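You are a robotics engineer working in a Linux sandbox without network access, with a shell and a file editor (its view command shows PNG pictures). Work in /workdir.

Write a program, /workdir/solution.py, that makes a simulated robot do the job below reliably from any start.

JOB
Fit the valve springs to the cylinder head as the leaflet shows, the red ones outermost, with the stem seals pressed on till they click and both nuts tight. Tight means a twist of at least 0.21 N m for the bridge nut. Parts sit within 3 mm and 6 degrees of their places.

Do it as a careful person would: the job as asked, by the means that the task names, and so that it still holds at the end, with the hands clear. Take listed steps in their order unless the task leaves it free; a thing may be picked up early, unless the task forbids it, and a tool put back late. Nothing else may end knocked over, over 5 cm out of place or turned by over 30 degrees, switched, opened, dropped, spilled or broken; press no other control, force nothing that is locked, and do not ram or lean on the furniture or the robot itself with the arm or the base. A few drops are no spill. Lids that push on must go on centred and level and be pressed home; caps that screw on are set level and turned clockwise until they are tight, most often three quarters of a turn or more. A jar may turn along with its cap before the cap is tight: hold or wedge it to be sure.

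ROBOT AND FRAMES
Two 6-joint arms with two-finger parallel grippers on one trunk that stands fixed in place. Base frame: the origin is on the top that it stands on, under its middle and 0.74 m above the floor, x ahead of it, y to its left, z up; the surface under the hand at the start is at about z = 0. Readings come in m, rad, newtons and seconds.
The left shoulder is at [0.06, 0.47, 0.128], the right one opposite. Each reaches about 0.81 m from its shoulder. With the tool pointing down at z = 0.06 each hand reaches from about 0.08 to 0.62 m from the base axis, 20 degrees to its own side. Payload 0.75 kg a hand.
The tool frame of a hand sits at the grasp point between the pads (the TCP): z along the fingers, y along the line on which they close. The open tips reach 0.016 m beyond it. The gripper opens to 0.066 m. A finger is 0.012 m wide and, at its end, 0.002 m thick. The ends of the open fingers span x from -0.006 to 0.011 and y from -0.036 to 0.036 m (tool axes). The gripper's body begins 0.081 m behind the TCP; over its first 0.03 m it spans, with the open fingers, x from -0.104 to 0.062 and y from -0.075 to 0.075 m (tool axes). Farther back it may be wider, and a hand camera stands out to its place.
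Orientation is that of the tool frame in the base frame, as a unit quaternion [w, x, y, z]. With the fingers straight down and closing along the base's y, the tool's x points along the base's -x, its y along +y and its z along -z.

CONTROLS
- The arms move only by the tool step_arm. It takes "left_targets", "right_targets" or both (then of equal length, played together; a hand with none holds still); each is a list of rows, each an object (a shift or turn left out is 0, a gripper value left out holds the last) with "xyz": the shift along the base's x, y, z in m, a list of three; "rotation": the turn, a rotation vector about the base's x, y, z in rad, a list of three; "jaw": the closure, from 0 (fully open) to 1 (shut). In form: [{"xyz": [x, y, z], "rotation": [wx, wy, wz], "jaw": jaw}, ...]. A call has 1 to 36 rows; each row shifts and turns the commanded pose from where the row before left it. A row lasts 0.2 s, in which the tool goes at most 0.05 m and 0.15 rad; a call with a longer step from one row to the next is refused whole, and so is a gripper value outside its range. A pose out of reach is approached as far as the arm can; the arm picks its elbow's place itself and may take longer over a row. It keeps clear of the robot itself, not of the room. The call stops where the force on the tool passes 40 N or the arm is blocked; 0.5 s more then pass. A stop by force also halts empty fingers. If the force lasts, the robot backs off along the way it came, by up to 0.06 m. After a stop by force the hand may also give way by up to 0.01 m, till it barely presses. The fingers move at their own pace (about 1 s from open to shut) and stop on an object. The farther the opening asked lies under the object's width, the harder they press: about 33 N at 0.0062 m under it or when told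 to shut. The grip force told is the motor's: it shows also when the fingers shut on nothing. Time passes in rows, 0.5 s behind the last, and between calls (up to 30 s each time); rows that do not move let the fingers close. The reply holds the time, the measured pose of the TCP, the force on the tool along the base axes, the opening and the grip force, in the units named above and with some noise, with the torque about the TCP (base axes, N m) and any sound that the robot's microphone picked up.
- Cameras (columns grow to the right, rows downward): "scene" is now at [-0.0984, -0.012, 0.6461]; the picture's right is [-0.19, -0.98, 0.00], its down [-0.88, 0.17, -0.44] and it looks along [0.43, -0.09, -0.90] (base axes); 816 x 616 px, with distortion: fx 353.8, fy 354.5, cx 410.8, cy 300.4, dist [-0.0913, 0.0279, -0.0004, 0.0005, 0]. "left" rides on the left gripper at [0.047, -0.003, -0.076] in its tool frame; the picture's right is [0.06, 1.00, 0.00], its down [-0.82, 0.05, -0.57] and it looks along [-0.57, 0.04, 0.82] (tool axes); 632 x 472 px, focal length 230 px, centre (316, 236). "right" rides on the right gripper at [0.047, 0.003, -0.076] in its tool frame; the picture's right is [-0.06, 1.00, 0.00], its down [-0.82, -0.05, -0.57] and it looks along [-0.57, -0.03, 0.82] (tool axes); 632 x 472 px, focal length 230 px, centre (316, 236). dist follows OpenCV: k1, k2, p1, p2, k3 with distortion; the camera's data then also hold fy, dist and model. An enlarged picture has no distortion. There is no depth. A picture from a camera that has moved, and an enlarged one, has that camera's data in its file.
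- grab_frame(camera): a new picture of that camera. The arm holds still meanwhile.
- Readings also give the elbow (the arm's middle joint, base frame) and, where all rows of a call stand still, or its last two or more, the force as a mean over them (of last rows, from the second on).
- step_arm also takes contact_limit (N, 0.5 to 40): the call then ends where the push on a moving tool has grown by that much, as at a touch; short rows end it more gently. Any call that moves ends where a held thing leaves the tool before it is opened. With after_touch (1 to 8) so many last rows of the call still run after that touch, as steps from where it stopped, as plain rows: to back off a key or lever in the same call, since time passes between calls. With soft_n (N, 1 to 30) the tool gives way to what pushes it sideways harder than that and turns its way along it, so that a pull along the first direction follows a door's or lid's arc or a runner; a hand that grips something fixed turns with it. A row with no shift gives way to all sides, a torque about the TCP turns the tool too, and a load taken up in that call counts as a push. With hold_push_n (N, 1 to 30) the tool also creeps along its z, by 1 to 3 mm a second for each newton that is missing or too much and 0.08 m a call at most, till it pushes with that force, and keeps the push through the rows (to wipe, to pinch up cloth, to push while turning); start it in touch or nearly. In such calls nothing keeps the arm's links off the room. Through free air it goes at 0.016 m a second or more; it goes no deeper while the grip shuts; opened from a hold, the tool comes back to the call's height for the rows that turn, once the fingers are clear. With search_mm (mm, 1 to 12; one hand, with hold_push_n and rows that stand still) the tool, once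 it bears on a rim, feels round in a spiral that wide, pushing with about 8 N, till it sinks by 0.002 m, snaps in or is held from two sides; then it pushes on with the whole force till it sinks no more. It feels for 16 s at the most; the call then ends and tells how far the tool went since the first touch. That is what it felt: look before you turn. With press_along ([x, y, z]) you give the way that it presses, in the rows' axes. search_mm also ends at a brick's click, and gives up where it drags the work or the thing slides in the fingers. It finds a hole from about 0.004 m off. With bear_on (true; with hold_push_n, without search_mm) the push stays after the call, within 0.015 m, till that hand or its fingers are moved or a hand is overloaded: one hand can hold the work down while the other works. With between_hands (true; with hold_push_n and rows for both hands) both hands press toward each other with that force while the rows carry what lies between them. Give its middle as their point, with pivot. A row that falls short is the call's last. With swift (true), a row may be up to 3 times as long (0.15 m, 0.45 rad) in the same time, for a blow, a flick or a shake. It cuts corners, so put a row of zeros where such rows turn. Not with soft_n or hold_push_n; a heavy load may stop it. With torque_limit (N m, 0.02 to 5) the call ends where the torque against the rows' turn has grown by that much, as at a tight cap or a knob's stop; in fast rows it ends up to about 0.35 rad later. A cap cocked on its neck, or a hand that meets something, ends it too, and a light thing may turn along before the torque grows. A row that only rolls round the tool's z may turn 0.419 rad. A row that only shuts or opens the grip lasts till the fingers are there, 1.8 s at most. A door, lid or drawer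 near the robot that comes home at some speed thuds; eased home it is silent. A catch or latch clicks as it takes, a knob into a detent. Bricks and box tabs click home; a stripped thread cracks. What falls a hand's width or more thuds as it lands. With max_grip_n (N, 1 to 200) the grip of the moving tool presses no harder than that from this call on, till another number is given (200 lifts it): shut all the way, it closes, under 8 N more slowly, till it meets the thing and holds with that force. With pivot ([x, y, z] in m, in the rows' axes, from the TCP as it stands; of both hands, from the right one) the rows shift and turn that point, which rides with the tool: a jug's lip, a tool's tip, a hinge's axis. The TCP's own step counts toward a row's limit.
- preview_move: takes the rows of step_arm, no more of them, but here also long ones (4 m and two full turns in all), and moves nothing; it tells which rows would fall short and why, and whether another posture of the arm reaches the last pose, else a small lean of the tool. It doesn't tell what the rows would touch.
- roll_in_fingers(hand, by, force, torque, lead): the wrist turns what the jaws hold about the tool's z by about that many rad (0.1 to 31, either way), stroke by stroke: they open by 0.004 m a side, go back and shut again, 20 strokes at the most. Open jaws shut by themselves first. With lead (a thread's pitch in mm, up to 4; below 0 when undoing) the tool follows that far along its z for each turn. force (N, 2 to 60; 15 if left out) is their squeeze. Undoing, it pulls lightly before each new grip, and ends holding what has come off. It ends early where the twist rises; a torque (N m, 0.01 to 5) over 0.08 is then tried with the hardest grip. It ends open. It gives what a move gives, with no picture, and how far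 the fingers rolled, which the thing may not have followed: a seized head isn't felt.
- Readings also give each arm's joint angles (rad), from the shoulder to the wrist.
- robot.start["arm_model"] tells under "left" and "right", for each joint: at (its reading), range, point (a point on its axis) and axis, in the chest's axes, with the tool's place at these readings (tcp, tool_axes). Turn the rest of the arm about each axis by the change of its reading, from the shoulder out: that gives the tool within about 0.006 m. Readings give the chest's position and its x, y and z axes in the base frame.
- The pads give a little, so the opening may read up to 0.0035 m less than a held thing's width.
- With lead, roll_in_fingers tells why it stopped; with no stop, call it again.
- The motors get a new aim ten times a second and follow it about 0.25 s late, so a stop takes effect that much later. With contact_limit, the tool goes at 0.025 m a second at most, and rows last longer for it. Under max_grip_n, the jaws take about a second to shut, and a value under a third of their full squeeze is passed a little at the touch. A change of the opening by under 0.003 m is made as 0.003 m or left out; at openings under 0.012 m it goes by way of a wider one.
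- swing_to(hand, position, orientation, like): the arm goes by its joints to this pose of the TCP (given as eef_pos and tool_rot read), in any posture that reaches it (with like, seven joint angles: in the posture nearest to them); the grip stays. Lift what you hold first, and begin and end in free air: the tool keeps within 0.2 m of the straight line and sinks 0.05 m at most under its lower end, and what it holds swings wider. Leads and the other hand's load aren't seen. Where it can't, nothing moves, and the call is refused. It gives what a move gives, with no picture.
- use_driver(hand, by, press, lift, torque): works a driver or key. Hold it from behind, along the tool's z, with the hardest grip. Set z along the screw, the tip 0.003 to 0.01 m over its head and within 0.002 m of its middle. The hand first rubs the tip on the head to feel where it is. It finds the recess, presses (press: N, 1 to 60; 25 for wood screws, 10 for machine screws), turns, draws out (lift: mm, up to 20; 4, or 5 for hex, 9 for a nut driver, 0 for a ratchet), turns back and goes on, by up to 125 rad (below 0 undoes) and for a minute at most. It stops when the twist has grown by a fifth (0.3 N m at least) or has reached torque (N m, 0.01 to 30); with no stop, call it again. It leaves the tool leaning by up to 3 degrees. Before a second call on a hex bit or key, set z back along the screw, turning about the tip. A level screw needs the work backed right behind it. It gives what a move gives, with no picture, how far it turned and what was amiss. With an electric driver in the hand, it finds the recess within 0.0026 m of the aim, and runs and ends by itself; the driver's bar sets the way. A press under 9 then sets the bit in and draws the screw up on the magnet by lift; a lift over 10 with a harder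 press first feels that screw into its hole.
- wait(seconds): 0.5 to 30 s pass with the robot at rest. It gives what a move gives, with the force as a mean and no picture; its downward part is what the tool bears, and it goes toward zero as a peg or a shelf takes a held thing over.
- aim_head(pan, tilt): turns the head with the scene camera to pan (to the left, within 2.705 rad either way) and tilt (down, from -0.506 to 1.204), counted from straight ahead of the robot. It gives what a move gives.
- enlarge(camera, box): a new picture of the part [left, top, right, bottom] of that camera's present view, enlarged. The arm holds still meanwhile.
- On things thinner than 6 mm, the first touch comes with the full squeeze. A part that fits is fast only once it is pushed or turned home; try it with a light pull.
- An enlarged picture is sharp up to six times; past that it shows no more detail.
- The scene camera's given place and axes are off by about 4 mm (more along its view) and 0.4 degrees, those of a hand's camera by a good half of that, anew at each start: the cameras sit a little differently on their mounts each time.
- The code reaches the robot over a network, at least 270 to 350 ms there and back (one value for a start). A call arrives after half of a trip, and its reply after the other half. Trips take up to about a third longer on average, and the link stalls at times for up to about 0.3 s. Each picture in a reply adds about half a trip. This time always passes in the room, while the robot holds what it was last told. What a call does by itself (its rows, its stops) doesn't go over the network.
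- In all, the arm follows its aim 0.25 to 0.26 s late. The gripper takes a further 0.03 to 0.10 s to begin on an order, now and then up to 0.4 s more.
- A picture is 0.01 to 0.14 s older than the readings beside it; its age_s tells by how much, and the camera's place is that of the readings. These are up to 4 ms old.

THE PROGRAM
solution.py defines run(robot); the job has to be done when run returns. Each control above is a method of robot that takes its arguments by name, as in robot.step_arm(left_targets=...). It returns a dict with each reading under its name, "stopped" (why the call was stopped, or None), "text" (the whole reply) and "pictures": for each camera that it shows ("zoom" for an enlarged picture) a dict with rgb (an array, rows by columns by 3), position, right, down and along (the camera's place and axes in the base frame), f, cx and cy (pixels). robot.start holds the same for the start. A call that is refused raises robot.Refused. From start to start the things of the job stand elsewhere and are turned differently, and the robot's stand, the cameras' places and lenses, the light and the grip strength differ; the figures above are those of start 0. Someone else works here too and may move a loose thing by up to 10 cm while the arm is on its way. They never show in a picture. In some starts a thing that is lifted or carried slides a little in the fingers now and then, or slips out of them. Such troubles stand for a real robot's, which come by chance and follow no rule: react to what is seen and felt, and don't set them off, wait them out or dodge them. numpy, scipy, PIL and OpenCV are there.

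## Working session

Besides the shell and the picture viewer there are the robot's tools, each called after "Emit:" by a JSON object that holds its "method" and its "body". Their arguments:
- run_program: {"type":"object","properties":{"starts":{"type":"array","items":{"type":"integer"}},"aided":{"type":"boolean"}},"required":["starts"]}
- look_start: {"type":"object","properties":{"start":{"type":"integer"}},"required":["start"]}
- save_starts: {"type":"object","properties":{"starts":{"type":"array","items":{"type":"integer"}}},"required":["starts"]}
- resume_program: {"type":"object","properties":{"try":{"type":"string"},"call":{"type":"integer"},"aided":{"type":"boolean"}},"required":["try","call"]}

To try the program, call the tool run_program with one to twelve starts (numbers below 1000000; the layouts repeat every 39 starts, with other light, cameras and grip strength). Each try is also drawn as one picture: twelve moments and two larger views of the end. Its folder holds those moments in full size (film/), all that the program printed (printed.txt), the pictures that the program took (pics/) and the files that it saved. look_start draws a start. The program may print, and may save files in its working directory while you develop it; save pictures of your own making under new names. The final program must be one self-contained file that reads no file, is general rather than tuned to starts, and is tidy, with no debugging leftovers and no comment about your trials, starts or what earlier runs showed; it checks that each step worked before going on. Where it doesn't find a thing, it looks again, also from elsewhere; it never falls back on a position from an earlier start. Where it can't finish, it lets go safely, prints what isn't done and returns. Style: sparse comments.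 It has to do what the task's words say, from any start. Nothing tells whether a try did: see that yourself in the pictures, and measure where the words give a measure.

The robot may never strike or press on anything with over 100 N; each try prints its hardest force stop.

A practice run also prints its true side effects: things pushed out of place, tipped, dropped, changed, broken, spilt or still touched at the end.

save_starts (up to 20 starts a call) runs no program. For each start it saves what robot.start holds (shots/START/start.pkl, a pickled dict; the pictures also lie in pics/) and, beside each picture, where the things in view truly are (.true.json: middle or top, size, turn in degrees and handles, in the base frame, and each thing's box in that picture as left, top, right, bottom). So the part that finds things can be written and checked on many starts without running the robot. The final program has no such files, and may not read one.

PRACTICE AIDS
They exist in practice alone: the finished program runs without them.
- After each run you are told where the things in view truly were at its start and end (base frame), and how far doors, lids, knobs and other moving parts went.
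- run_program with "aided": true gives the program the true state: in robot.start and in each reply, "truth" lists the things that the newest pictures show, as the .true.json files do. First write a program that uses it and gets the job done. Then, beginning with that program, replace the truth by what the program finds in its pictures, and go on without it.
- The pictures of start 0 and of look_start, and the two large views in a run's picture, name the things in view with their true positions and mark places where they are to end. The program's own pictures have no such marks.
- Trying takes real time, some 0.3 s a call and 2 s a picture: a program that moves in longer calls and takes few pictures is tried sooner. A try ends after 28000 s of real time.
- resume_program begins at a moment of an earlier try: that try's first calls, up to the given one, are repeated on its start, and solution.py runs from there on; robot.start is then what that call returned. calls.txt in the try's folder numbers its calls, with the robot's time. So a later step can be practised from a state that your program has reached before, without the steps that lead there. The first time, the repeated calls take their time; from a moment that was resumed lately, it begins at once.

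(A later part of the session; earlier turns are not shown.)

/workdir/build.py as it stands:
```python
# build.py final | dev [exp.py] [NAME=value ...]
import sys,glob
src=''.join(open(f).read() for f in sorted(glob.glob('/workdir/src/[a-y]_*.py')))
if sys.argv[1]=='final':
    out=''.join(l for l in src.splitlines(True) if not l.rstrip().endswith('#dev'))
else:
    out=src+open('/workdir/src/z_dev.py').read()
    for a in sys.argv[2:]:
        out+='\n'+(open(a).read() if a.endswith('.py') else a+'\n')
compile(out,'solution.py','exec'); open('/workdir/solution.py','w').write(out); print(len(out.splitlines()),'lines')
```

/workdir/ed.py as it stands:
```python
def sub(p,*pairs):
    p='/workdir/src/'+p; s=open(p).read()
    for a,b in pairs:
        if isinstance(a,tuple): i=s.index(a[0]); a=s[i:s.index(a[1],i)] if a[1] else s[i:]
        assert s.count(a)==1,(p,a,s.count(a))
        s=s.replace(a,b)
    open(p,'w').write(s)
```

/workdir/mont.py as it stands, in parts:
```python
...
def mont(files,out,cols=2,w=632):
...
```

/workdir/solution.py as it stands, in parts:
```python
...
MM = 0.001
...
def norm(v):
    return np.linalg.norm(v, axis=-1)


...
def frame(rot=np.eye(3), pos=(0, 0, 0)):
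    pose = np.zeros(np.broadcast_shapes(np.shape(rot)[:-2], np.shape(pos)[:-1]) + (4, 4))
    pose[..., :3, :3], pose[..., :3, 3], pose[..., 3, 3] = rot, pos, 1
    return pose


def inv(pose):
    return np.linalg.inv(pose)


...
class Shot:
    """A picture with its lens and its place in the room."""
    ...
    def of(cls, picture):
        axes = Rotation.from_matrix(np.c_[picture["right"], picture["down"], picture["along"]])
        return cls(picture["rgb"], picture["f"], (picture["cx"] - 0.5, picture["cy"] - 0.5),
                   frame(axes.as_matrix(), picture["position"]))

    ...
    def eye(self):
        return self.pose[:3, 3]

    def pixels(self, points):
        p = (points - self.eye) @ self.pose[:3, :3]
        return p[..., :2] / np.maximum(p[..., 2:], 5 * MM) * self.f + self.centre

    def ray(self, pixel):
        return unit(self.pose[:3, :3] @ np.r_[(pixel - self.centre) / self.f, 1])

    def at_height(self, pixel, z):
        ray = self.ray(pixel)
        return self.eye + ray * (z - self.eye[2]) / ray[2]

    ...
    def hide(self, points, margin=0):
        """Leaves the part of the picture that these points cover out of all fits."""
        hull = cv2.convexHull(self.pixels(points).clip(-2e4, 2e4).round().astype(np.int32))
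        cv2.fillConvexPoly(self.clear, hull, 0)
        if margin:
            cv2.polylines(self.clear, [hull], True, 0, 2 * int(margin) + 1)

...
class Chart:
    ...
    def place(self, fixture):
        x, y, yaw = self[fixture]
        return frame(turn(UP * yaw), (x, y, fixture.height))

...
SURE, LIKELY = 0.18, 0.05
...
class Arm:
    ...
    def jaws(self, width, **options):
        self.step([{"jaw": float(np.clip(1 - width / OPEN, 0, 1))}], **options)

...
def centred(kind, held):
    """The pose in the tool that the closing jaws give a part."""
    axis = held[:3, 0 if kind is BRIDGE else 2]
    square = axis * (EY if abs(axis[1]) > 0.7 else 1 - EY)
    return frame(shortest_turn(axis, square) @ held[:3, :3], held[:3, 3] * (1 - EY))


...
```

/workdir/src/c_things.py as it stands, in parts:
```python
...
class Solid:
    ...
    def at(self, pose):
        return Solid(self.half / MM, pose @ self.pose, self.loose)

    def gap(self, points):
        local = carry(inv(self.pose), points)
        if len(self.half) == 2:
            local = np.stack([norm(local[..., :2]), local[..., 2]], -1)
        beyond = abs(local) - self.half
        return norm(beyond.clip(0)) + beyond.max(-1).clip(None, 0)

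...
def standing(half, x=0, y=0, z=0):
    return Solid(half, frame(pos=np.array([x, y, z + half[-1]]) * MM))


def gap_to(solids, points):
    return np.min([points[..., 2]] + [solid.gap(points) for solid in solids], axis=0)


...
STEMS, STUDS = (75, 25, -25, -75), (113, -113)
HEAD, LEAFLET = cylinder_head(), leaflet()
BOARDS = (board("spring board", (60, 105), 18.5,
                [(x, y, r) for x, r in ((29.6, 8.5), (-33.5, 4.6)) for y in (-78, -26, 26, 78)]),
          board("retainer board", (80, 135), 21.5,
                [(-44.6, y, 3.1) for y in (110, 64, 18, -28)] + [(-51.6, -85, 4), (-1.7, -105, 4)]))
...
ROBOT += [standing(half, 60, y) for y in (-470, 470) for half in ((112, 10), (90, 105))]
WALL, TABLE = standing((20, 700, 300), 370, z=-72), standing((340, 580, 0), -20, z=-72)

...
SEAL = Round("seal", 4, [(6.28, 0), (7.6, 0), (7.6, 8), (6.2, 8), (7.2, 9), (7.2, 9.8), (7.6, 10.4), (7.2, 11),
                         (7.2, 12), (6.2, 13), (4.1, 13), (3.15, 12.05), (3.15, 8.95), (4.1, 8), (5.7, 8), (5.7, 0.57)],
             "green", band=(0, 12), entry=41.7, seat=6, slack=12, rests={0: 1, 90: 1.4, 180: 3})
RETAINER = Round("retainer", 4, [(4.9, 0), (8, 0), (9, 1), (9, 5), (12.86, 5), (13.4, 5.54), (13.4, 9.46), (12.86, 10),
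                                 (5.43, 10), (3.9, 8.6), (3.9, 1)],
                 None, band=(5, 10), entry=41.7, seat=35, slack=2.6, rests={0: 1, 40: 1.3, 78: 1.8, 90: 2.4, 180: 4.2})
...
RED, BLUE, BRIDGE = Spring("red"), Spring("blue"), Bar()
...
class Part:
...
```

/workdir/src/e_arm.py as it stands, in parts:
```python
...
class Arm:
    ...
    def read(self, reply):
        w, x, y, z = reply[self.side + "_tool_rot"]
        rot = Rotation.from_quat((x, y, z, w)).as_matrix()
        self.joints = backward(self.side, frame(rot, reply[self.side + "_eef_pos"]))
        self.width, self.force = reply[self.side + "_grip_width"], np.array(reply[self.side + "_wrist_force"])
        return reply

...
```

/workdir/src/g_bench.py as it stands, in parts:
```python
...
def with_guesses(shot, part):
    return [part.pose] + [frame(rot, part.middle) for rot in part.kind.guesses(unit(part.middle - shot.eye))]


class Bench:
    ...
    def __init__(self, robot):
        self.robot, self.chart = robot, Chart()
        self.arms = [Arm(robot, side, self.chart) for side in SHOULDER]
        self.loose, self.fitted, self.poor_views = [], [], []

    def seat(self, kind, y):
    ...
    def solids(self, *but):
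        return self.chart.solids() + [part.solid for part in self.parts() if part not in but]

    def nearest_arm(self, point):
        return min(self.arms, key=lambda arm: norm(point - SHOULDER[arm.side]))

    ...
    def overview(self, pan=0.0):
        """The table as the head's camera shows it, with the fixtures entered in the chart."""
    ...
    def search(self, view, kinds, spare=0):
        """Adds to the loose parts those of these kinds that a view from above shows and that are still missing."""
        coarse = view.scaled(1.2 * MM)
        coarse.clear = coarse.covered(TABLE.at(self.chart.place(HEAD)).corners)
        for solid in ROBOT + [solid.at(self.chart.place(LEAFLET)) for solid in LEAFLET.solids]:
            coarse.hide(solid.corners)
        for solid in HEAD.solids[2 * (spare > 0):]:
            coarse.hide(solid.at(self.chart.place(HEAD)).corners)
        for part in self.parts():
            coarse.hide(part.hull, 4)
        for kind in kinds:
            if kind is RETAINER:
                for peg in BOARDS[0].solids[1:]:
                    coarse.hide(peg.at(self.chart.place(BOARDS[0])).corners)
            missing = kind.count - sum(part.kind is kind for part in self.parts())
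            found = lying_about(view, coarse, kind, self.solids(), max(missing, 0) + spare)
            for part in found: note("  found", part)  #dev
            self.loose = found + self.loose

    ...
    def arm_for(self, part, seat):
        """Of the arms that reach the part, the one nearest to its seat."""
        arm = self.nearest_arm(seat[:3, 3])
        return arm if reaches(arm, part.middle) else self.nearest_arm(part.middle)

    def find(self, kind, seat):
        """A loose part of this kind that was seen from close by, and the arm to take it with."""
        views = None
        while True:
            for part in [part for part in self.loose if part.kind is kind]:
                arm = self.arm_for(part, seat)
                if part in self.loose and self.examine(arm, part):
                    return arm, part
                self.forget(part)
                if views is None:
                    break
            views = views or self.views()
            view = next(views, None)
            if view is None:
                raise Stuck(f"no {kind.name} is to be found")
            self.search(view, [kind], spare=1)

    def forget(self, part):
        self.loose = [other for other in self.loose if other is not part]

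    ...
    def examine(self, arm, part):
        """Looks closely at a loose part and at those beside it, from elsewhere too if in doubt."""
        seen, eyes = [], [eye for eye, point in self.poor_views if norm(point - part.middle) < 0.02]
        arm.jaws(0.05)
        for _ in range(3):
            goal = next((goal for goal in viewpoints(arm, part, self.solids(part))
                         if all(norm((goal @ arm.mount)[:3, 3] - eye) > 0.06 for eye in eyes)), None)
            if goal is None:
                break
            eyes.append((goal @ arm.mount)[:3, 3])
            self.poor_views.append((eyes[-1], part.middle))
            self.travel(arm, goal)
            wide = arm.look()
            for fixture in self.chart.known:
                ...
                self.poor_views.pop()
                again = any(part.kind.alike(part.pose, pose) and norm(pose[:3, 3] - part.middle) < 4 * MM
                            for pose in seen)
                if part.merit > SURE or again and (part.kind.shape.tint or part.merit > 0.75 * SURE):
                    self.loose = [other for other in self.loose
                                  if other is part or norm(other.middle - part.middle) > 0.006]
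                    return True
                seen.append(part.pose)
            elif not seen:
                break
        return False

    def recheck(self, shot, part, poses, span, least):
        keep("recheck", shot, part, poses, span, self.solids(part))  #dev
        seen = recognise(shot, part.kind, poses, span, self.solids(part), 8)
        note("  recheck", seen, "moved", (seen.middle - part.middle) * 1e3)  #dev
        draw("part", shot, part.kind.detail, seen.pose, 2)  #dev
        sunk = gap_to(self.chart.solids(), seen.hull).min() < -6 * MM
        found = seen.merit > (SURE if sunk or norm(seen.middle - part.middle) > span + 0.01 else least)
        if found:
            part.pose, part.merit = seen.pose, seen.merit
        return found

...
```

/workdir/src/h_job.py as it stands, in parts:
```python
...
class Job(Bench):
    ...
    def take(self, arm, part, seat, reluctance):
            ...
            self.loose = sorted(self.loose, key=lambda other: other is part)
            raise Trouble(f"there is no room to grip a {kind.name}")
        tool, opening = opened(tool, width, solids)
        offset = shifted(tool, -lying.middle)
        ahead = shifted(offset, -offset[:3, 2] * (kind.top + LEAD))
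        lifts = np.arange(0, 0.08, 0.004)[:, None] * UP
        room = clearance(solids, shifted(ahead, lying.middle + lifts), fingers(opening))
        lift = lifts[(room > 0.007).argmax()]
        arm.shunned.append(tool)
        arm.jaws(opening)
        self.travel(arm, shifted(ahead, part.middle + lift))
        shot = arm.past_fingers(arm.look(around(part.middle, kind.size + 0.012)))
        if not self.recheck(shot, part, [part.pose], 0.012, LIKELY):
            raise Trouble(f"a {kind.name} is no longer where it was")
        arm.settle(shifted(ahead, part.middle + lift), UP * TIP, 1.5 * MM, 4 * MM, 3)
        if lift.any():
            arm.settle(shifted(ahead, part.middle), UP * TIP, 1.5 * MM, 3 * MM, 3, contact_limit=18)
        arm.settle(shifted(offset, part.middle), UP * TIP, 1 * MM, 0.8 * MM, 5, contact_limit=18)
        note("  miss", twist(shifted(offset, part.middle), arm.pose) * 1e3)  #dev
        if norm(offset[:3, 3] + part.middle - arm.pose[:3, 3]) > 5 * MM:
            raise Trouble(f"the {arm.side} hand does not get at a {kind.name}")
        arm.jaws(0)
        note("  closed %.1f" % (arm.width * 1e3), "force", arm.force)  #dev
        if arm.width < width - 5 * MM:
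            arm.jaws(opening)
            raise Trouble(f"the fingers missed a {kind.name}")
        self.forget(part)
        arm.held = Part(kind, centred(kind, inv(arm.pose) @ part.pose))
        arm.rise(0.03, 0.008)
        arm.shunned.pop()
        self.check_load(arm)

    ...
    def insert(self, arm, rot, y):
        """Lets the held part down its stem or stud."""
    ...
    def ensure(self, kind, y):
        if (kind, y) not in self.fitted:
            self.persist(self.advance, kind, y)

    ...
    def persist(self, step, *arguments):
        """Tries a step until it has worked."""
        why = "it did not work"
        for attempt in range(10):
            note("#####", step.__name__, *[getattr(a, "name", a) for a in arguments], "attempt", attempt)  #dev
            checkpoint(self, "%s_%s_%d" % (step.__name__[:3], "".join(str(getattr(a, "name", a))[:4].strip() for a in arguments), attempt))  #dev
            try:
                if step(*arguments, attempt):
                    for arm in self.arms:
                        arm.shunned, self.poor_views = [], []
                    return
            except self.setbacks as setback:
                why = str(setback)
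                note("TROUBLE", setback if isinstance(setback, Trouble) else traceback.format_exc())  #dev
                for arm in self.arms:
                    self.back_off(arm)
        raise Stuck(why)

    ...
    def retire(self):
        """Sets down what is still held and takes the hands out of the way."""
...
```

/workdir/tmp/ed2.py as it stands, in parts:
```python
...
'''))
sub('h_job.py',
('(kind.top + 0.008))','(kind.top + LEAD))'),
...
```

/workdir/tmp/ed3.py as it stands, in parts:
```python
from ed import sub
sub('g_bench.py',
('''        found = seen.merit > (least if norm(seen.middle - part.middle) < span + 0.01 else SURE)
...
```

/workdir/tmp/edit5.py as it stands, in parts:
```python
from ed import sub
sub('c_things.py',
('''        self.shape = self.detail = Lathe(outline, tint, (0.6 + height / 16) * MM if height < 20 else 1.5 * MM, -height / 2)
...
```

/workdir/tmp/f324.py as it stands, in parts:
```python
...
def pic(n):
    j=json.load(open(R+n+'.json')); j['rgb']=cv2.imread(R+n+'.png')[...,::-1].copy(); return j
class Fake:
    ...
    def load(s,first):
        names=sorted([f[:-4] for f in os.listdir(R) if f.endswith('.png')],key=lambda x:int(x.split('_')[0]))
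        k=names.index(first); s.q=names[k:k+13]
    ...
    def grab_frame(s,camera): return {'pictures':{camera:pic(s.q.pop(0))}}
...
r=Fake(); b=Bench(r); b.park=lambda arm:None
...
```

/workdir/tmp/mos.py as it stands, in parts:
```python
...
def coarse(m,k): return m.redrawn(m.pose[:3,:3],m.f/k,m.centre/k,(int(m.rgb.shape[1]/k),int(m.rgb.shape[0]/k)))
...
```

```bash
cd /workdir && cp -r src old/c10 && ./py - <<'E'
from ed import sub
sub('c_things.py',
("""WALL, TABLE = standing(""","""PORTS = [standing((4, 20, 17), x, y, -47) for x in (-62, 62) for y in (-55, 55)]
WALL, TABLE = standing("""))
sub('g_bench.py',
("""        self.loose, self.fitted, self.poor_views = [], [], []
""","""        self.loose, self.fitted, self.poor_views, self.tried = [], [], [], []
"""),
("""    def nearest_arm(self, point):
""","""    def ports(self):
        \"\"\"The round openings in the cylinder head's sides, which look like retainers.\"\"\"
        return [port.at(self.chart.place(HEAD)) for port in PORTS]

    def nearest_arm(self, point):
"""),
("""                for peg in BOARDS[0].solids[1:]:
                    coarse.hide(peg.at(self.chart.place(BOARDS[0])).corners)
""","""                pegs = [peg.at(self.chart.place(BOARDS[0])) for peg in BOARDS[0].solids[1:]]
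                for solid in pegs + self.ports()[:2]:
                    coarse.hide(solid.corners, 3)
"""),
("""            for part in [part for part in self.loose if part.kind is kind]:
                arm = self.arm_for(part, seat)
""","""            for part in sorted((part for part in self.loose if part.kind is kind), key=self.failures):
                if views is None and self.failures(part) > 1:
                    break
                arm = self.arm_for(part, seat)
"""),
("""    def forget(self, part):
""","""    def failures(self, part):
        \"\"\"How often a grip has come to nothing where the part seems to be.\"\"\"
        return sum(norm(point - part.middle) < 0.025 for point in self.tried)

    def forget(self, part):
"""),
("""        for _ in range(3):
            goal = next((goal for goal in viewpoints""","""        for look in range(3):
            goal = next((goal for goal in viewpoints"""),
("""            elif not seen:
                break
""","""            elif not seen and (look or part.kind.shape.tint):
                break
"""),
("""        found = seen.merit > (SURE if sunk or norm(seen.middle - part.middle) > span + 0.01 else least)
""","""        port = part.kind is RETAINER and gap_to(self.ports(), seen.middle) < 12 * MM
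        found = not port and seen.merit > (SURE if sunk or norm(seen.middle - part.middle) > span + 0.01 else least)
"""))
sub('h_job.py',
("""        arm.shunned.append(tool)
        arm.jaws(opening)
""","""        arm.shunned.append(tool)
        self.tried.append(part.middle)
        arm.jaws(opening)
"""),
("""        self.forget(part)
        arm.held = Part(kind, centred(kind, inv(arm.pose) @ part.pose))
""","""        self.forget(part)
        self.tried.pop()
        arm.held = Part(kind, centred(kind, inv(arm.pose) @ part.pose))
"""),
("""                    for arm in self.arms:
                        arm.shunned, self.poor_views = [], []
""","""                    self.poor_views, self.tried = [], []
                    for arm in self.arms:
                        arm.shunned = []
"""))
E
sed -n 140,158p solution.py; sed -n '/^def gap_to/,/^class Behind/p;/^class Solid/,/^def standing/p' src/*.py; cat > tmp/g324.py <<'E'
import sys; sys.path.insert(0,'/workdir/tmp')
from f324 import *
for n in ('547_scene','587_scene','664_scene'):
    r.load(n); v=b.overview(); b.loose=list(keepl); b.search(v,[RETAINER],spare=1); print('==',n,[p for p in b.loose if p.kind is RETAINER])
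ims=[]
r.load('587_scene'); v=b.overview()
for s in [v,Shot.of(pic('606_zoom')),Shot.of(pic('716_zoom'))]:
    im=np.ascontiguousarray(s.rgb[...,::-1])
    for p in b.ports()[:2]:
        px=s.pixels(p.corners)
        if abs(px).max()<1e4: cv2.polylines(im,[cv2.convexHull(px.astype(np.int32))],True,(255,0,255),1)
    if s is v:
        c=s.pixels(np.array([0.28,-0.05,0.05])); im=cv2.getRectSubPix(im,(632,472),tuple(map(float,c)))
    ims.append(cv2.resize(im,(632,472)))
mont(ims,'tmp/m.png',3,632)
b.loose=list(keepl)
for n in ('584_zoom','606_zoom','621_zoom','680_zoom','716_zoom','727_zoom'):
    s=Shot.of(pic(n)); c=np.array(s.rgb.shape[1::-1])/2
    p=s.at_height(c,0.0134 if n<'6' else 0.04) if n<'71' else s.eye+s.ray(c)*(0.25-s.eye[0])/s.ray(c)[0]
    part=Part(RETAINER,frame(pos=p)); print(n,b.recheck(s,part,with_guesses(s,part),0.022,1.5*LIKELY))
E
./py tmp/g324.py | grep -v overview
```

```text
        return np.r_[middle - half, middle + half].clip(0).tolist()

    def hide(self, points, margin=0):
        """Leaves the part of the picture that these points cover out of all fits."""
        hull = cv2.convexHull(self.pixels(points).clip(-2e4, 2e4).round().astype(np.int32))
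        cv2.fillConvexPoly(self.clear, hull, 0)
        if margin:
            cv2.polylines(self.clear, [hull], True, 0, 2 * int(margin) + 1)

    def copy(self, masks=True):
        shot = copy.copy(self)
        shot.clear = self.clear.copy() if masks else np.ones_like(self.clear)
        return shot

    def covered(self, points, margin=0):
        rest = self.copy(masks=False)
        rest.hide(points, margin)
        return self.clear * (1 - rest.clear)

class Solid:
    """A box (three half sizes in mm) or a drum (radius and half height), for keeping clear of."""

    def __init__(self, half, pose, loose=False):
        self.half, self.pose, self.loose = np.array(half) * MM, pose, loose

    def at(self, pose):
        return Solid(self.half / MM, pose @ self.pose, self.loose)

    def gap(self, points):
        local = carry(inv(self.pose), points)
        if len(self.half) == 2:
            local = np.stack([norm(local[..., :2]), local[..., 2]], -1)
        beyond = abs(local) - self.half
        return norm(beyond.clip(0)) + beyond.max(-1).clip(None, 0)

    def may_hide(self, part, eye):
        """Whether it lies on the eye's side of a plane that parts it from the part."""
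        gap = self.gap(part.middle)
        away = unit(self.gap(part.middle + np.eye(3) * MM) - self.gap(part.middle - np.eye(3) * MM))
        return ((part.middle - part.hull) @ away).max() - 2 * MM < gap < min(0.1, away @ (part.middle - eye))

    @property
    def corners(self):
        if len(self.half) == 2:
            return carry(self.pose, np.vstack([circle(16) * self.half[0] + UP * z * self.half[1] for z in (-1, 1)]))
        return carry(self.pose, np.array(list(itertools.product((-1, 1), repeat=3))) * self.half)


def standing(half, x=0, y=0, z=0):
def gap_to(solids, points):
    return np.min([points[..., 2]] + [solid.gap(points) for solid in solids], axis=0)


class Behind:
  found bridge 0.50 [416.8 -363.6 19.5] t1
  found nut 0.16 [357.7 -449.2 21.3] t0
  found nut 0.14 [251.6 -435.3 7.8] t1
[nut 0.16 [357.7 -449.2 21.3] t0, nut 0.14 [251.6 -435.3 7.8] t1, bridge 0.50 [416.8 -363.6 19.5] t1]
  found retainer 0.35 [468.9 -304.8 5.0] t179
  found retainer 0.10 [250.0 80.8 20.7] t19
== 547_scene [retainer 0.35 [468.9 -304.8 5.0] t179, retainer 0.10 [250.0 80.8 20.7] t19]
  found retainer 0.13 [120.6 -218.7 7.6] t20
  found retainer 0.09 [249.8 81.6 21.4] t26
== 587_scene [retainer 0.13 [120.6 -218.7 7.6] t20, retainer 0.09 [249.8 81.6 21.4] t26]
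  found retainer 0.13 [121.2 -217.9 13.9] t117
  found retainer 0.09 [249.9 81.5 21.3] t25
== 664_scene [retainer 0.13 [121.2 -217.9 13.9] t117, retainer 0.09 [249.9 81.5 21.3] t25]
  recheck retainer 0.19 [128.8 -223.3 14.8] t88 moved [0.58  0.802 1.449]
584_zoom True
  recheck retainer 0.21 [253.4 4.5 55.6] t36 moved [-17.467   5.984  15.564]
606_zoom False
  recheck retainer 0.23 [253.7 4.3 54.9] t36 moved [-18.211   2.005  14.934]
621_zoom False
  recheck retainer 0.22 [253.2 4.2 55.2] t33 moved [-17.709  -1.025  15.23 ]
680_zoom False
  recheck retainer 0.32 [256.8 4.6 44.5] t58 moved [ 6.805 -0.725 -5.816]
716_zoom False
  recheck retainer 0.28 [259.9 4.5 44.3] t65 moved [ 9.871 -1.444 -5.822]
727_zoom False
```

View /workdir/tmp/m.png

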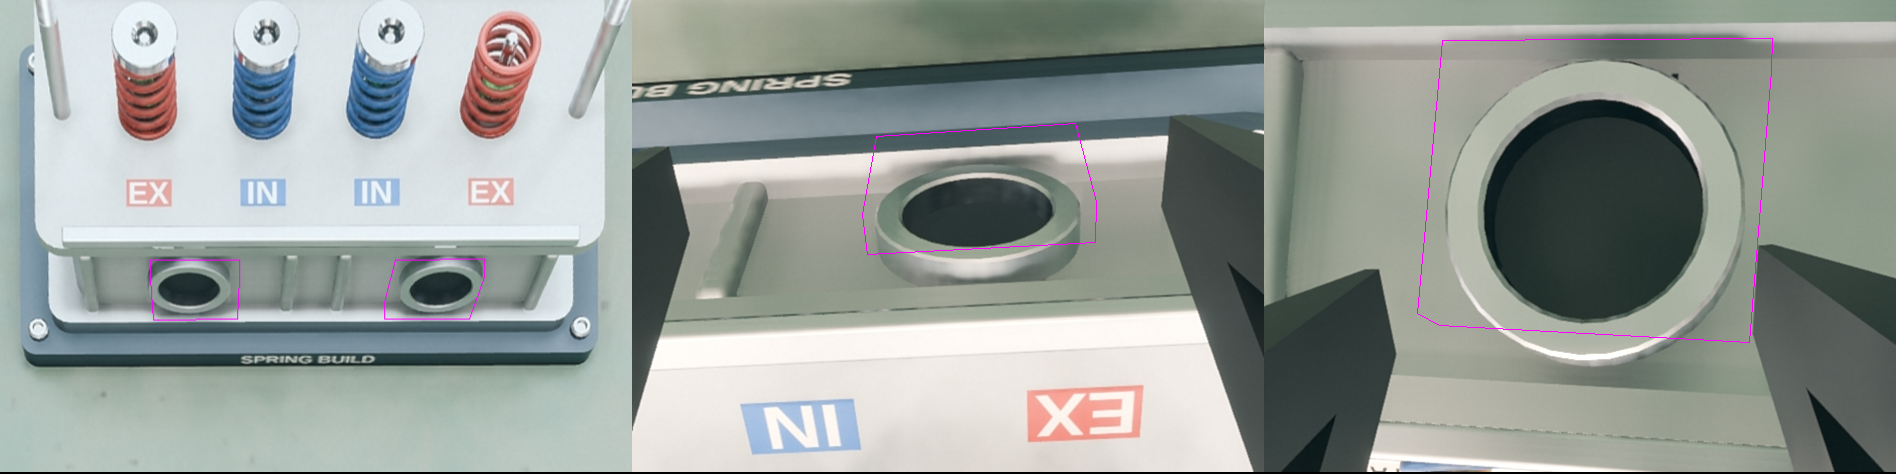

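```bash
cd /workdir && ./py - <<'E'
from ed import sub
sub('c_things.py',
("""PORTS = [standing((4, 20, 17), x, y, -47) for x in (-62, 62) for y in (-55, 55)]
""","""DECOYS = [standing((4, 20, 17), -62, y, -46) for y in (-55, 55)] + [standing((5, 3), -68, y, -60) for y in (-132, 132)]
"""))
sub('g_bench.py',
("""    def ports(self):
        \"\"\"The round openings in the cylinder head's sides, which look like retainers.\"\"\"
        return [port.at(self.chart.place(HEAD)) for port in PORTS]
""","""    def decoys(self):
        \"\"\"The ports and screws on the cylinder head's front, which look like retainers.\"\"\"
        return [decoy.at(self.chart.place(HEAD)) for decoy in DECOYS]
"""),
("""                for solid in pegs + self.ports()[:2]:
                    coarse.hide(solid.corners, 3)
""","""                for solid in pegs + self.decoys():
                    coarse.hide(solid.corners, 2 * (solid not in pegs))
"""),
("""        port = part.kind is RETAINER and gap_to(self.ports(), seen.middle) < 12 * MM
        found = not port and seen.merit""","""        decoy = part.kind is RETAINER and any(solid.gap(seen.middle) < 10 * MM for solid in self.decoys())
        found = not decoy and seen.merit"""))
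sub('g_bench.py',
("""                pegs = [peg.at(self.chart.place(BOARDS[0])) for peg in BOARDS[0].solids[1:]]
                for solid in pegs + self.decoys():
                    coarse.hide(solid.corners, 2 * (solid not in pegs))
""","""                for peg in BOARDS[0].solids[1:]:
                    coarse.hide(peg.at(self.chart.place(BOARDS[0])).corners)
                for decoy in self.decoys():
                    coarse.hide(decoy.corners, 2)
"""))
E
sed -i 's/b.ports()\[:2\]/b.decoys()/' tmp/g324.py; cat >> tmp/g324.py <<'E'
for n,z in (('444_zoom',0.019),('503_zoom',0.005),('563_zoom',0.005)):
    s=Shot.of(pic(n)); c=np.array(s.rgb.shape[1::-1])/2
    part=Part(RETAINER,frame(pos=s.at_height(c,z))); print(n,b.recheck(s,part,with_guesses(s,part),0.022,1.5*LIKELY))
E
./py tmp/g324.py | grep -v overview
cat > exp/e60.py <<'E'
def experiment(robot):
    job = Job(robot)
    job.fitted = [(SEAL, y) for y in STEMS] + [(RED, 75), (RED, -75), (BLUE, 25), (BLUE, -25)] + [(RETAINER, y) for y in STEMS[:3]]
    job.clicked = set(STEMS)
    job.persist(job.prepare)
    job.loose = [p for p in job.loose if p.kind is not RETAINER]
    try:
        job.ensure(RETAINER, -75)
        print("ok")
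    except Stuck as e:
        print("stuck", e)
    job.retire()
E
./py build.py dev exp/e60.py
```

```text
  found bridge 0.50 [416.8 -363.6 19.5] t1
  found nut 0.16 [357.7 -449.2 21.3] t0
  found nut 0.14 [251.6 -435.3 7.8] t1
[nut 0.16 [357.7 -449.2 21.3] t0, nut 0.14 [251.6 -435.3 7.8] t1, bridge 0.50 [416.8 -363.6 19.5] t1]
  found retainer 0.35 [468.9 -304.8 5.0] t179
  found retainer 0.08 [277.6 63.4 5.7] t27
== 547_scene [retainer 0.35 [468.9 -304.8 5.0] t179, retainer 0.08 [277.6 63.4 5.7] t27]
  found retainer 0.13 [120.6 -218.7 7.6] t20
  found retainer 0.08 [277.3 63.4 6.0] t26
== 587_scene [retainer 0.13 [120.6 -218.7 7.6] t20, retainer 0.08 [277.3 63.4 6.0] t26]
  found retainer 0.13 [121.2 -217.9 13.9] t117
  found retainer 0.08 [277.6 63.4 5.8] t26
== 664_scene [retainer 0.13 [121.2 -217.9 13.9] t117, retainer 0.08 [277.6 63.4 5.8] t26]
  recheck retainer 0.19 [128.8 -223.3 14.8] t88 moved [0.58  0.802 1.449]
584_zoom True
  recheck retainer 0.21 [253.4 4.5 55.6] t36 moved [-17.467   5.984  15.564]
606_zoom False
  recheck retainer 0.23 [253.7 4.3 54.9] t36 moved [-18.211   2.005  14.934]
621_zoom False
  recheck retainer 0.22 [253.2 4.2 55.2] t33 moved [-17.709  -1.025  15.23 ]
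680_zoom False
  recheck retainer 0.32 [256.8 4.6 44.5] t58 moved [ 6.805 -0.725 -5.816]
716_zoom False
  recheck retainer 0.28 [259.9 4.5 44.3] t65 moved [ 9.871 -1.444 -5.822]
727_zoom False
  recheck retainer 0.43 [348.0 -318.1 24.0] t1 moved [-1.507  0.025  5.038]
444_zoom True
  recheck retainer 0.40 [464.8 -345.6 10.5] t1 moved [-0.432  0.736  5.473]
503_zoom True
  recheck retainer 0.36 [469.9 -308.7 9.6] t179 moved [ 0.486 -0.636  4.584]
563_zoom True
2200 lines
```

View /workdir/tmp/m.png

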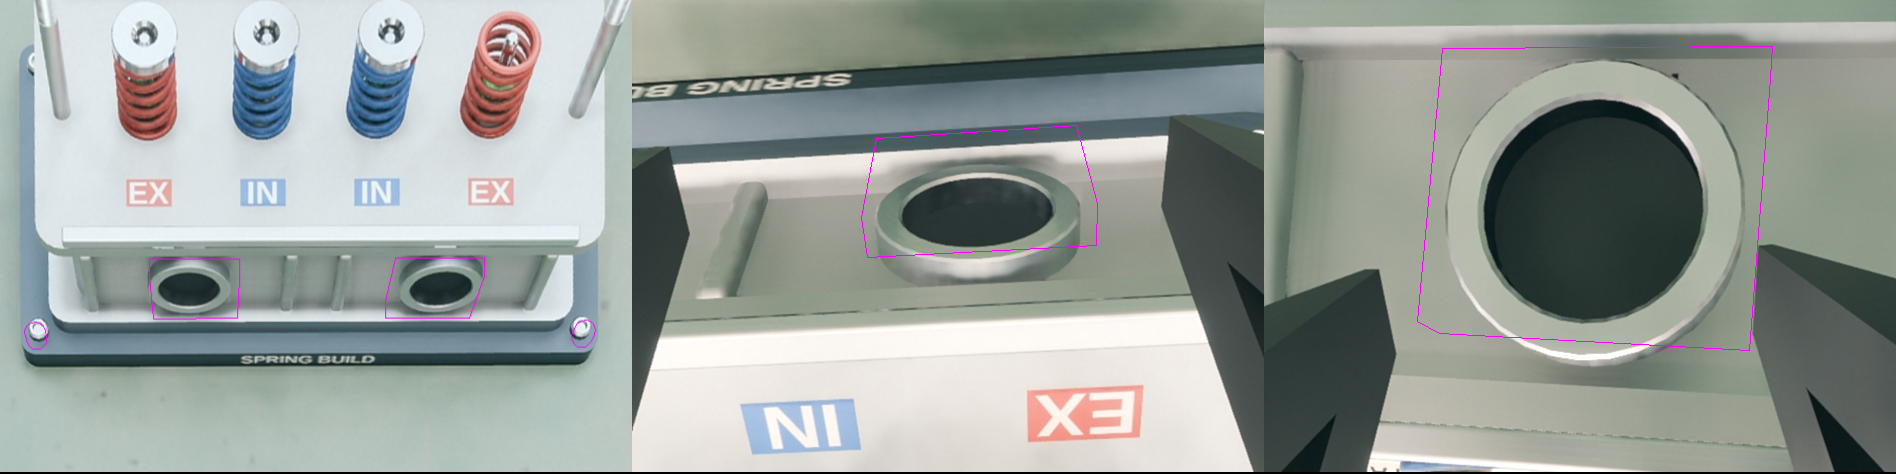

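Emit:
{"method": "resume_program", "body": {"try": "044_start324", "call": 533}}

```text
start 324: the program ran to its end; ended at 941 s after 0 calls; force stops 0; side effects: none; picture: runs/045_start324/film.png
truly, at the start (base frame, m): red valve spring middle [0.395, 0.122, 0.02], turned 78.0 degrees; spring retainer middle [0.363, -0.246, 0.019], turned -54.0 degrees; blue valve spring middle [0.396, 0.26, 0.02], turned 102.0 degrees; spring retainer middle [0.351, -0.315, 0.019], turned -57.0 degrees; blue valve spring middle [0.314, 0.203, 0.034], turned -3.0 degrees; spring retainer middle [0.474, -0.463, 0.005], turned -145.0 degrees; red valve spring middle [0.244, 0.14, 0.013], turned 100.0 degrees; spring retainer middle [0.468, -0.343, 0.005], turned 34.0 degrees; spring bridge middle [0.42, -0.365, 0.019], turned -90.0 degrees; stem seal middle [0.332, 0.103, 0.007], turned -80.0 degrees; stem seal middle [0.41, 0.221, 0.007], turned -45.0 degrees; stem seal middle [0.31, 0.293, 0.021], turned -173.0 degrees; stem seal middle [0.348, 0.23, 0.021], turned -79.0 degrees; bridge nut middle [0.36, -0.45, 0.022], turned -64.0 degrees; bridge nut middle [0.254, -0.436, 0.008], turned -37.0 degrees; twin head middle [0.325, -0.05, 0.071], turned -90.0 degrees
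truly, at the end (base frame, m): red valve spring middle [0.325, -0.124, 0.092], turned 86.0 degrees; spring retainer middle [0.325, -0.025, 0.112], turned -57.0 degrees; blue valve spring middle [0.325, -0.025, 0.092], turned 47.0 degrees; spring retainer middle [0.325, 0.025, 0.112], turned -25.0 degrees; blue valve spring middle [0.325, -0.075, 0.092], turned 12.0 degrees; spring retainer middle [0.325, -0.075, 0.112], turned -129.0 degrees; red valve spring middle [0.325, 0.025, 0.092], turned -137.0 degrees; spring retainer middle [0.127, -0.219, 0.013], turned -120.0 degrees; spring bridge middle [0.42, -0.365, 0.019], turned -90.0 degrees; stem seal middle [0.325, -0.075, 0.085], turned -13.0 degrees; stem seal middle [0.325, -0.025, 0.085], turned 159.0 degrees; stem seal middle [0.325, -0.125, 0.085], turned -160.0 degrees; stem seal middle [0.325, 0.025, 0.085], turned -95.0 degrees; bridge nut middle [0.36, -0.45, 0.022], turned -64.0 degrees; bridge nut middle [0.254, -0.436, 0.008], turned -37.0 degrees; retainer board middle [0.365, -0.365, 0.011], turned -90.0 degrees
Traceback (most recent call last):
  File "solution.py", line 2182, in run
    (globals().get("experiment") or _final_run)(_Robot(robot))
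    ~~~~~~~~~~~~~~~~~~~~~~~~~~~~~~~~~~~~~~~~~~~^^^^^^^^^^^^^^^
  File "solution.py", line 2190, in experiment
    job = Job(robot)
  File "solution.py", line 1747, in __init__
    super().__init__(robot)
    ~~~~~~~~~~~~~~~~^^^^^^^
  File "solution.py", line 1493, in __init__
    self.arms = [Arm(robot, side, self.chart) for side in SHOULDER]
                 ~~~^^^^^^^^^^^^^^^^^^^^^^^^^
  File "solution.py", line 1042, in __init__
    self.lens = Shot.of(robot.start["pictures"][side])
                        ~~~~~~~~~~~~~~~~~~~~~~~^^^^^^
KeyError: 'left'
```

```bash
cd /workdir && ./py - <<'E'
p='exp/e60.py'; s=open(p).read()
s=s.replace("    job = Job(robot)\n","""    start = dict(robot.wait(seconds=0.5))
    start["pictures"] = {side: robot.grab_frame(camera=side)["pictures"][side] for side in ("left", "right")}
    robot.start = start
    job = Job(robot)
""")
open(p,'w').write(s)
E
./py build.py dev exp/e60.py
```

```text
2203 lines
```

Emit:
{"method": "resume_program", "body": {"try": "044_start324", "call": 533}}

```text
start 324: the program ran to its end; ended at 1112 s after 116 calls; force stops 0; side effects: none; picture: runs/046_start324/film.png
truly, at the start (base frame, m): red valve spring middle [0.395, 0.122, 0.02], turned 78.0 degrees; spring retainer middle [0.363, -0.246, 0.019], turned -54.0 degrees; blue valve spring middle [0.396, 0.26, 0.02], turned 102.0 degrees; spring retainer middle [0.351, -0.315, 0.019], turned -57.0 degrees; blue valve spring middle [0.314, 0.203, 0.034], turned -3.0 degrees; spring retainer middle [0.474, -0.463, 0.005], turned -145.0 degrees; red valve spring middle [0.244, 0.14, 0.013], turned 100.0 degrees; spring retainer middle [0.468, -0.343, 0.005], turned 34.0 degrees; spring bridge middle [0.42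, -0.365, 0.019], turned -90.0 degrees; stem seal middle [0.332, 0.103, 0.007], turned -80.0 degrees; stem seal middle [0.41, 0.221, 0.007], turned -45.0 degrees; stem seal middle [0.31, 0.293, 0.021], turned -173.0 degrees; stem seal middle [0.348, 0.23, 0.021], turned -79.0 degrees; bridge nut middle [0.36, -0.45, 0.022], turned -64.0 degrees; bridge nut middle [0.254, -0.436, 0.008], turned -37.0 degrees; twin head middle [0.325, -0.05, 0.071], turned -90.0 degrees
truly, at the end (base frame, m): red valve spring middle [0.325, -0.125, 0.092], turned 86.0 degrees; spring retainer middle [0.325, -0.025, 0.112], turned -57.0 degrees; blue valve spring middle [0.325, -0.025, 0.092], turned 47.0 degrees; spring retainer middle [0.325, 0.025, 0.112], turned -25.0 degrees; blue valve spring middle [0.325, -0.075, 0.092], turned 12.0 degrees; spring retainer middle [0.325, -0.075, 0.112], turned -129.0 degrees; red valve spring middle [0.325, 0.025, 0.092], turned -137.0 degrees; spring retainer middle [0.325, -0.125, 0.112], turned -172.0 degrees; spring bridge middle [0.42, -0.365, 0.019], turned -90.0 degrees; stem seal middle [0.325, -0.075, 0.085], turned -13.0 degrees; stem seal middle [0.325, -0.125, 0.085], turned -160.0 degrees; bridge nut middle [0.36, -0.45, 0.022], turned -64.0 degrees; bridge nut middle [0.254, -0.436, 0.008], turned -37.0 degrees; retainer board middle [0.365, -0.365, 0.011], turned -90.0 degrees; spring board middle [0.325, 0.232, 0.01], turned -81.0 degrees
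ok
```

```bash
cd /workdir && grep -v "      >\|checkpoint\|sight" runs/046_start324/log.txt | cut -c1-150 | tail -60
```

```text
   3   942 ##### prepare attempt 0
  17   944 overview head 0.29 [ 0.33 -0.05] -0.2
  17   944 overview spring board 0.57 [0.33 0.24] 9.1
  17   944 overview retainer board 0.55 [ 0.36 -0.37] 0.3
  17   944 overview leaflet 0.78 [ 0.5  -0.01] -4.9
  17   944 TROUBLE the cylinder head is not to be seen
  19   954 ##### prepare attempt 1
  33   956 overview head 0.48 [ 0.32 -0.05] 0.1
  33   956 overview spring board 0.67 [0.32 0.23] 9.2
  33   956 overview retainer board 0.60 [ 0.36 -0.36] 0.1
  33   956 overview leaflet 0.78 [ 0.51 -0.01] -4.9
  36   970 fingers right 0.6524706869740947 [-0.56 -1.95  3.97 -0.48 -0.97  3.65]
  45   985   offsets [ 0.27  0.01  0.01 -0.18 -0.52 -0.59] [ 0.33 -0.05  0.01] [ 3.02  0.09 -6.97 -0.08  3.65  1.61]
  49   995 fingers left 0.6975916643985165 [-1.49 -0.26  1.28 -0.43 -0.33 -3.27]
  58  1011   offsets [ 0.4   0.43 -0.43 -0.85  0.32  2.85] [ 0.33 -0.05  0.  ] [ 4.93  0.55 -7.06 -0.03  3.47 -2.32]
  58  1011   found bridge 0.50 [420.9 -364.2 19.5] t1
  58  1011   found nut 0.18 [255.7 -435.6 7.6] t0
  58  1011   found nut 0.17 [361.1 -449.1 21.9] t1
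  58  1011   found retainer 0.14 [274.9 129.1 24.9] t58
  58  1011 ##### advance retainer -75 attempt 0
  73  1022 overview head 0.47 [ 0.33 -0.05] 0.0
  73  1022 overview spring board 0.70 [0.33 0.23] 9.0
  73  1022 overview retainer board 0.59 [ 0.37 -0.36] 0.1
  73  1022 overview leaflet 0.78 [ 0.51 -0.02] -5.0
  73  1022   found retainer 0.20 [255.6 -49.1 42.8] t119
  73  1022   found retainer 0.13 [124.9 -218.3 7.8] t20
  77  1040   recheck retainer 0.08 [263.3 -42.1 43.0] t99 moved [7.66 7.01 0.12]
  80  1046   recheck retainer 0.10 [267.3 -30.2 9.6] t66 moved [  4.07  11.92 -33.33]
  83  1050   recheck retainer 0.05 [263.9 -60.9 48.2] t91 moved [  0.64 -18.81   5.26]
  87  1056   recheck retainer 0.12 [122.0 -225.6 12.8] t90 moved [-2.88 -7.3   4.99]
  90  1061   recheck retainer 0.32 [130.0 -220.0 13.6] t90 moved [8.01 5.64 0.82]
  90  1061   over seat [-198.12  -95.09  -98.4 ] tilt 90.1
  90  1061   grip retainer tilt 90 lean 45 [ 5.27  0.   13.57] cost 0.6 [0.8 3.9 3.9 5.7 7.8 inf]
  94  1074   recheck retainer 0.41 [130.6 -218.5 13.6] t90 moved [ 0.57  1.42 -0.  ]
  97  1078   miss [ 0.12 -0.44 -0.7  -4.04 -1.65 -0.38]
  98  1079   closed 25.2 force [-1.   3.7  0.6]
 100  1082   recheck retainer 0.38 [131.4 -218.2 42.9] t89 moved [ 0.72  1.58 -0.45]
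 100  1082   held [ 4.63 -0.04 15.17] [-0.71 -0.   -0.7 ] width 25.2
 100  1082   fitting cost 0.7 right lean 45
 104  1092   recheck retainer 0.31 [328.3 -124.8 131.8] t1 moved [-0.02 -0.1  -0.26]
 104  1092   held [ 4.66 -0.02 15.19] [-0.71 -0.01 -0.71] width 25.2
 107  1095   recheck retainer 0.31 [327.2 -124.9 124.7] t0 moved [-0.04 -0.02 -0.11]
 107  1095   held [ 4.68 -0.03 15.16] [-0.71 -0.01 -0.71] width 25.2
 111  1100   recheck retainer 0.26 [327.8 -123.9 112.6] t1 moved [ 0.   -0.02  0.01]
 111  1100   held [ 4.67 -0.04 15.15] [-0.71 -0.01 -0.71] width 25.2
 111  1100   over seat [0.6  1.12 0.59] tilt 0.6
 115  1106   recheck retainer 0.36 [326.0 -124.7 112.4] t0 moved [-1.18  0.37  0.43]
 115  1106   over seat [-1.06  0.4   0.43] tilt 0.2
 116  1112 end real 211 cpu 29 rss 333
```

```bash
cd /workdir && grep -n "DECOYS" -A8 src/*.py | head -80
```

```text
src/c_things.py:102:DECOYS = [standing((4, 20, 17), -62, y, -46) for y in (-55, 55)] + [standing((5, 3), -68, y, -60) for y in (-132, 132)]
src/c_things.py-103-WALL, TABLE = standing((20, 700, 300), 370, z=-72), standing((340, 580, 0), -20, z=-72)
src/c_things.py-104-
src/c_things.py-105-
src/c_things.py-106-def directions(count):
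src/c_things.py-107-    k = np.arange(count) + 0.5
src/c_things.py-108-    z = 1 - 2 * k / count
src/c_things.py-109-    return np.r_[[UP, -UP], np.c_[np.sqrt(1 - z * z)[:, None] * np.c_[np.cos(2.4 * k), np.sin(2.4 * k)], z]]
src/c_things.py-110-
--
src/g_bench.py:35:        return [decoy.at(self.chart.place(HEAD)) for decoy in DECOYS]
src/g_bench.py-36-
src/g_bench.py-37-    def nearest_arm(self, point):
src/g_bench.py-38-        return min(self.arms, key=lambda arm: norm(point - SHOULDER[arm.side]))
src/g_bench.py-39-
src/g_bench.py-40-    def park(self, arm):
src/g_bench.py-41-        goal = frame(DOWN, SHOULDER[arm.side] + (0.19, 0, 0.17))
src/g_bench.py-42-        if norm(twist(goal, arm.pose)[:3]) > 0.05:
src/g_bench.py-43-            arm.travel(goal, self.solids())
```

```bash
cd /workdir && cat build.py && cat tmp/g324.py && ls src old
```

```text
# build.py final | dev [exp.py] [NAME=value ...]
import sys,glob
src=''.join(open(f).read() for f in sorted(glob.glob('/workdir/src/[a-y]_*.py')))
if sys.argv[1]=='final':
    out=''.join(l for l in src.splitlines(True) if not l.rstrip().endswith('#dev'))
else:
    out=src+open('/workdir/src/z_dev.py').read()
    for a in sys.argv[2:]:
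        out+='\n'+(open(a).read() if a.endswith('.py') else a+'\n')
compile(out,'solution.py','exec'); open('/workdir/solution.py','w').write(out); print(len(out.splitlines()),'lines')
import sys; sys.path.insert(0,'/workdir/tmp')
from f324 import *
for n in ('547_scene','587_scene','664_scene'):
    r.load(n); v=b.overview(); b.loose=list(keepl); b.search(v,[RETAINER],spare=1); print('==',n,[p for p in b.loose if p.kind is RETAINER])
ims=[]
r.load('587_scene'); v=b.overview()
for s in [v,Shot.of(pic('606_zoom')),Shot.of(pic('716_zoom'))]:
    im=np.ascontiguousarray(s.rgb[...,::-1])
    for p in b.decoys():
        px=s.pixels(p.corners)
        if abs(px).max()<1e4: cv2.polylines(im,[cv2.convexHull(px.astype(np.int32))],True,(255,0,255),1)
    if s is v:
        c=s.pixels(np.array([0.28,-0.05,0.05])); im=cv2.getRectSubPix(im,(632,472),tuple(map(float,c)))
    ims.append(cv2.resize(im,(632,472)))
mont(ims,'tmp/m.png',3,632)
b.loose=list(keepl)
for n in ('584_zoom','606_zoom','621_zoom','680_zoom','716_zoom','727_zoom'):
    s=Shot.of(pic(n)); c=np.array(s.rgb.shape[1::-1])/2
    p=s.at_height(c,0.0134 if n<'6' else 0.04) if n<'71' else s.eye+s.ray(c)*(0.25-s.eye[0])/s.ray(c)[0]
    part=Part(RETAINER,frame(pos=p)); print(n,b.recheck(s,part,with_guesses(s,part),0.022,1.5*LIKELY))
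for n,z in (('444_zoom',0.019),('503_zoom',0.005),('563_zoom',0.005)):
    s=Shot.of(pic(n)); c=np.array(s.rgb.shape[1::-1])/2
    part=Part(RETAINER,frame(pos=s.at_height(c,z))); print(n,b.recheck(s,part,with_guesses(s,part),0.022,1.5*LIKELY))
old:
c10
c2
c3
c4
c5
c6
c7
c8
c9
collect.py
dev0.py
final_a.py
final_b.py
src_013

src:
a_geom.py
b_vision.py
c_things.py
d_chart.py
e_arm.py
f_plan.py
g_bench.py
h_job.py
z_dev.py
```

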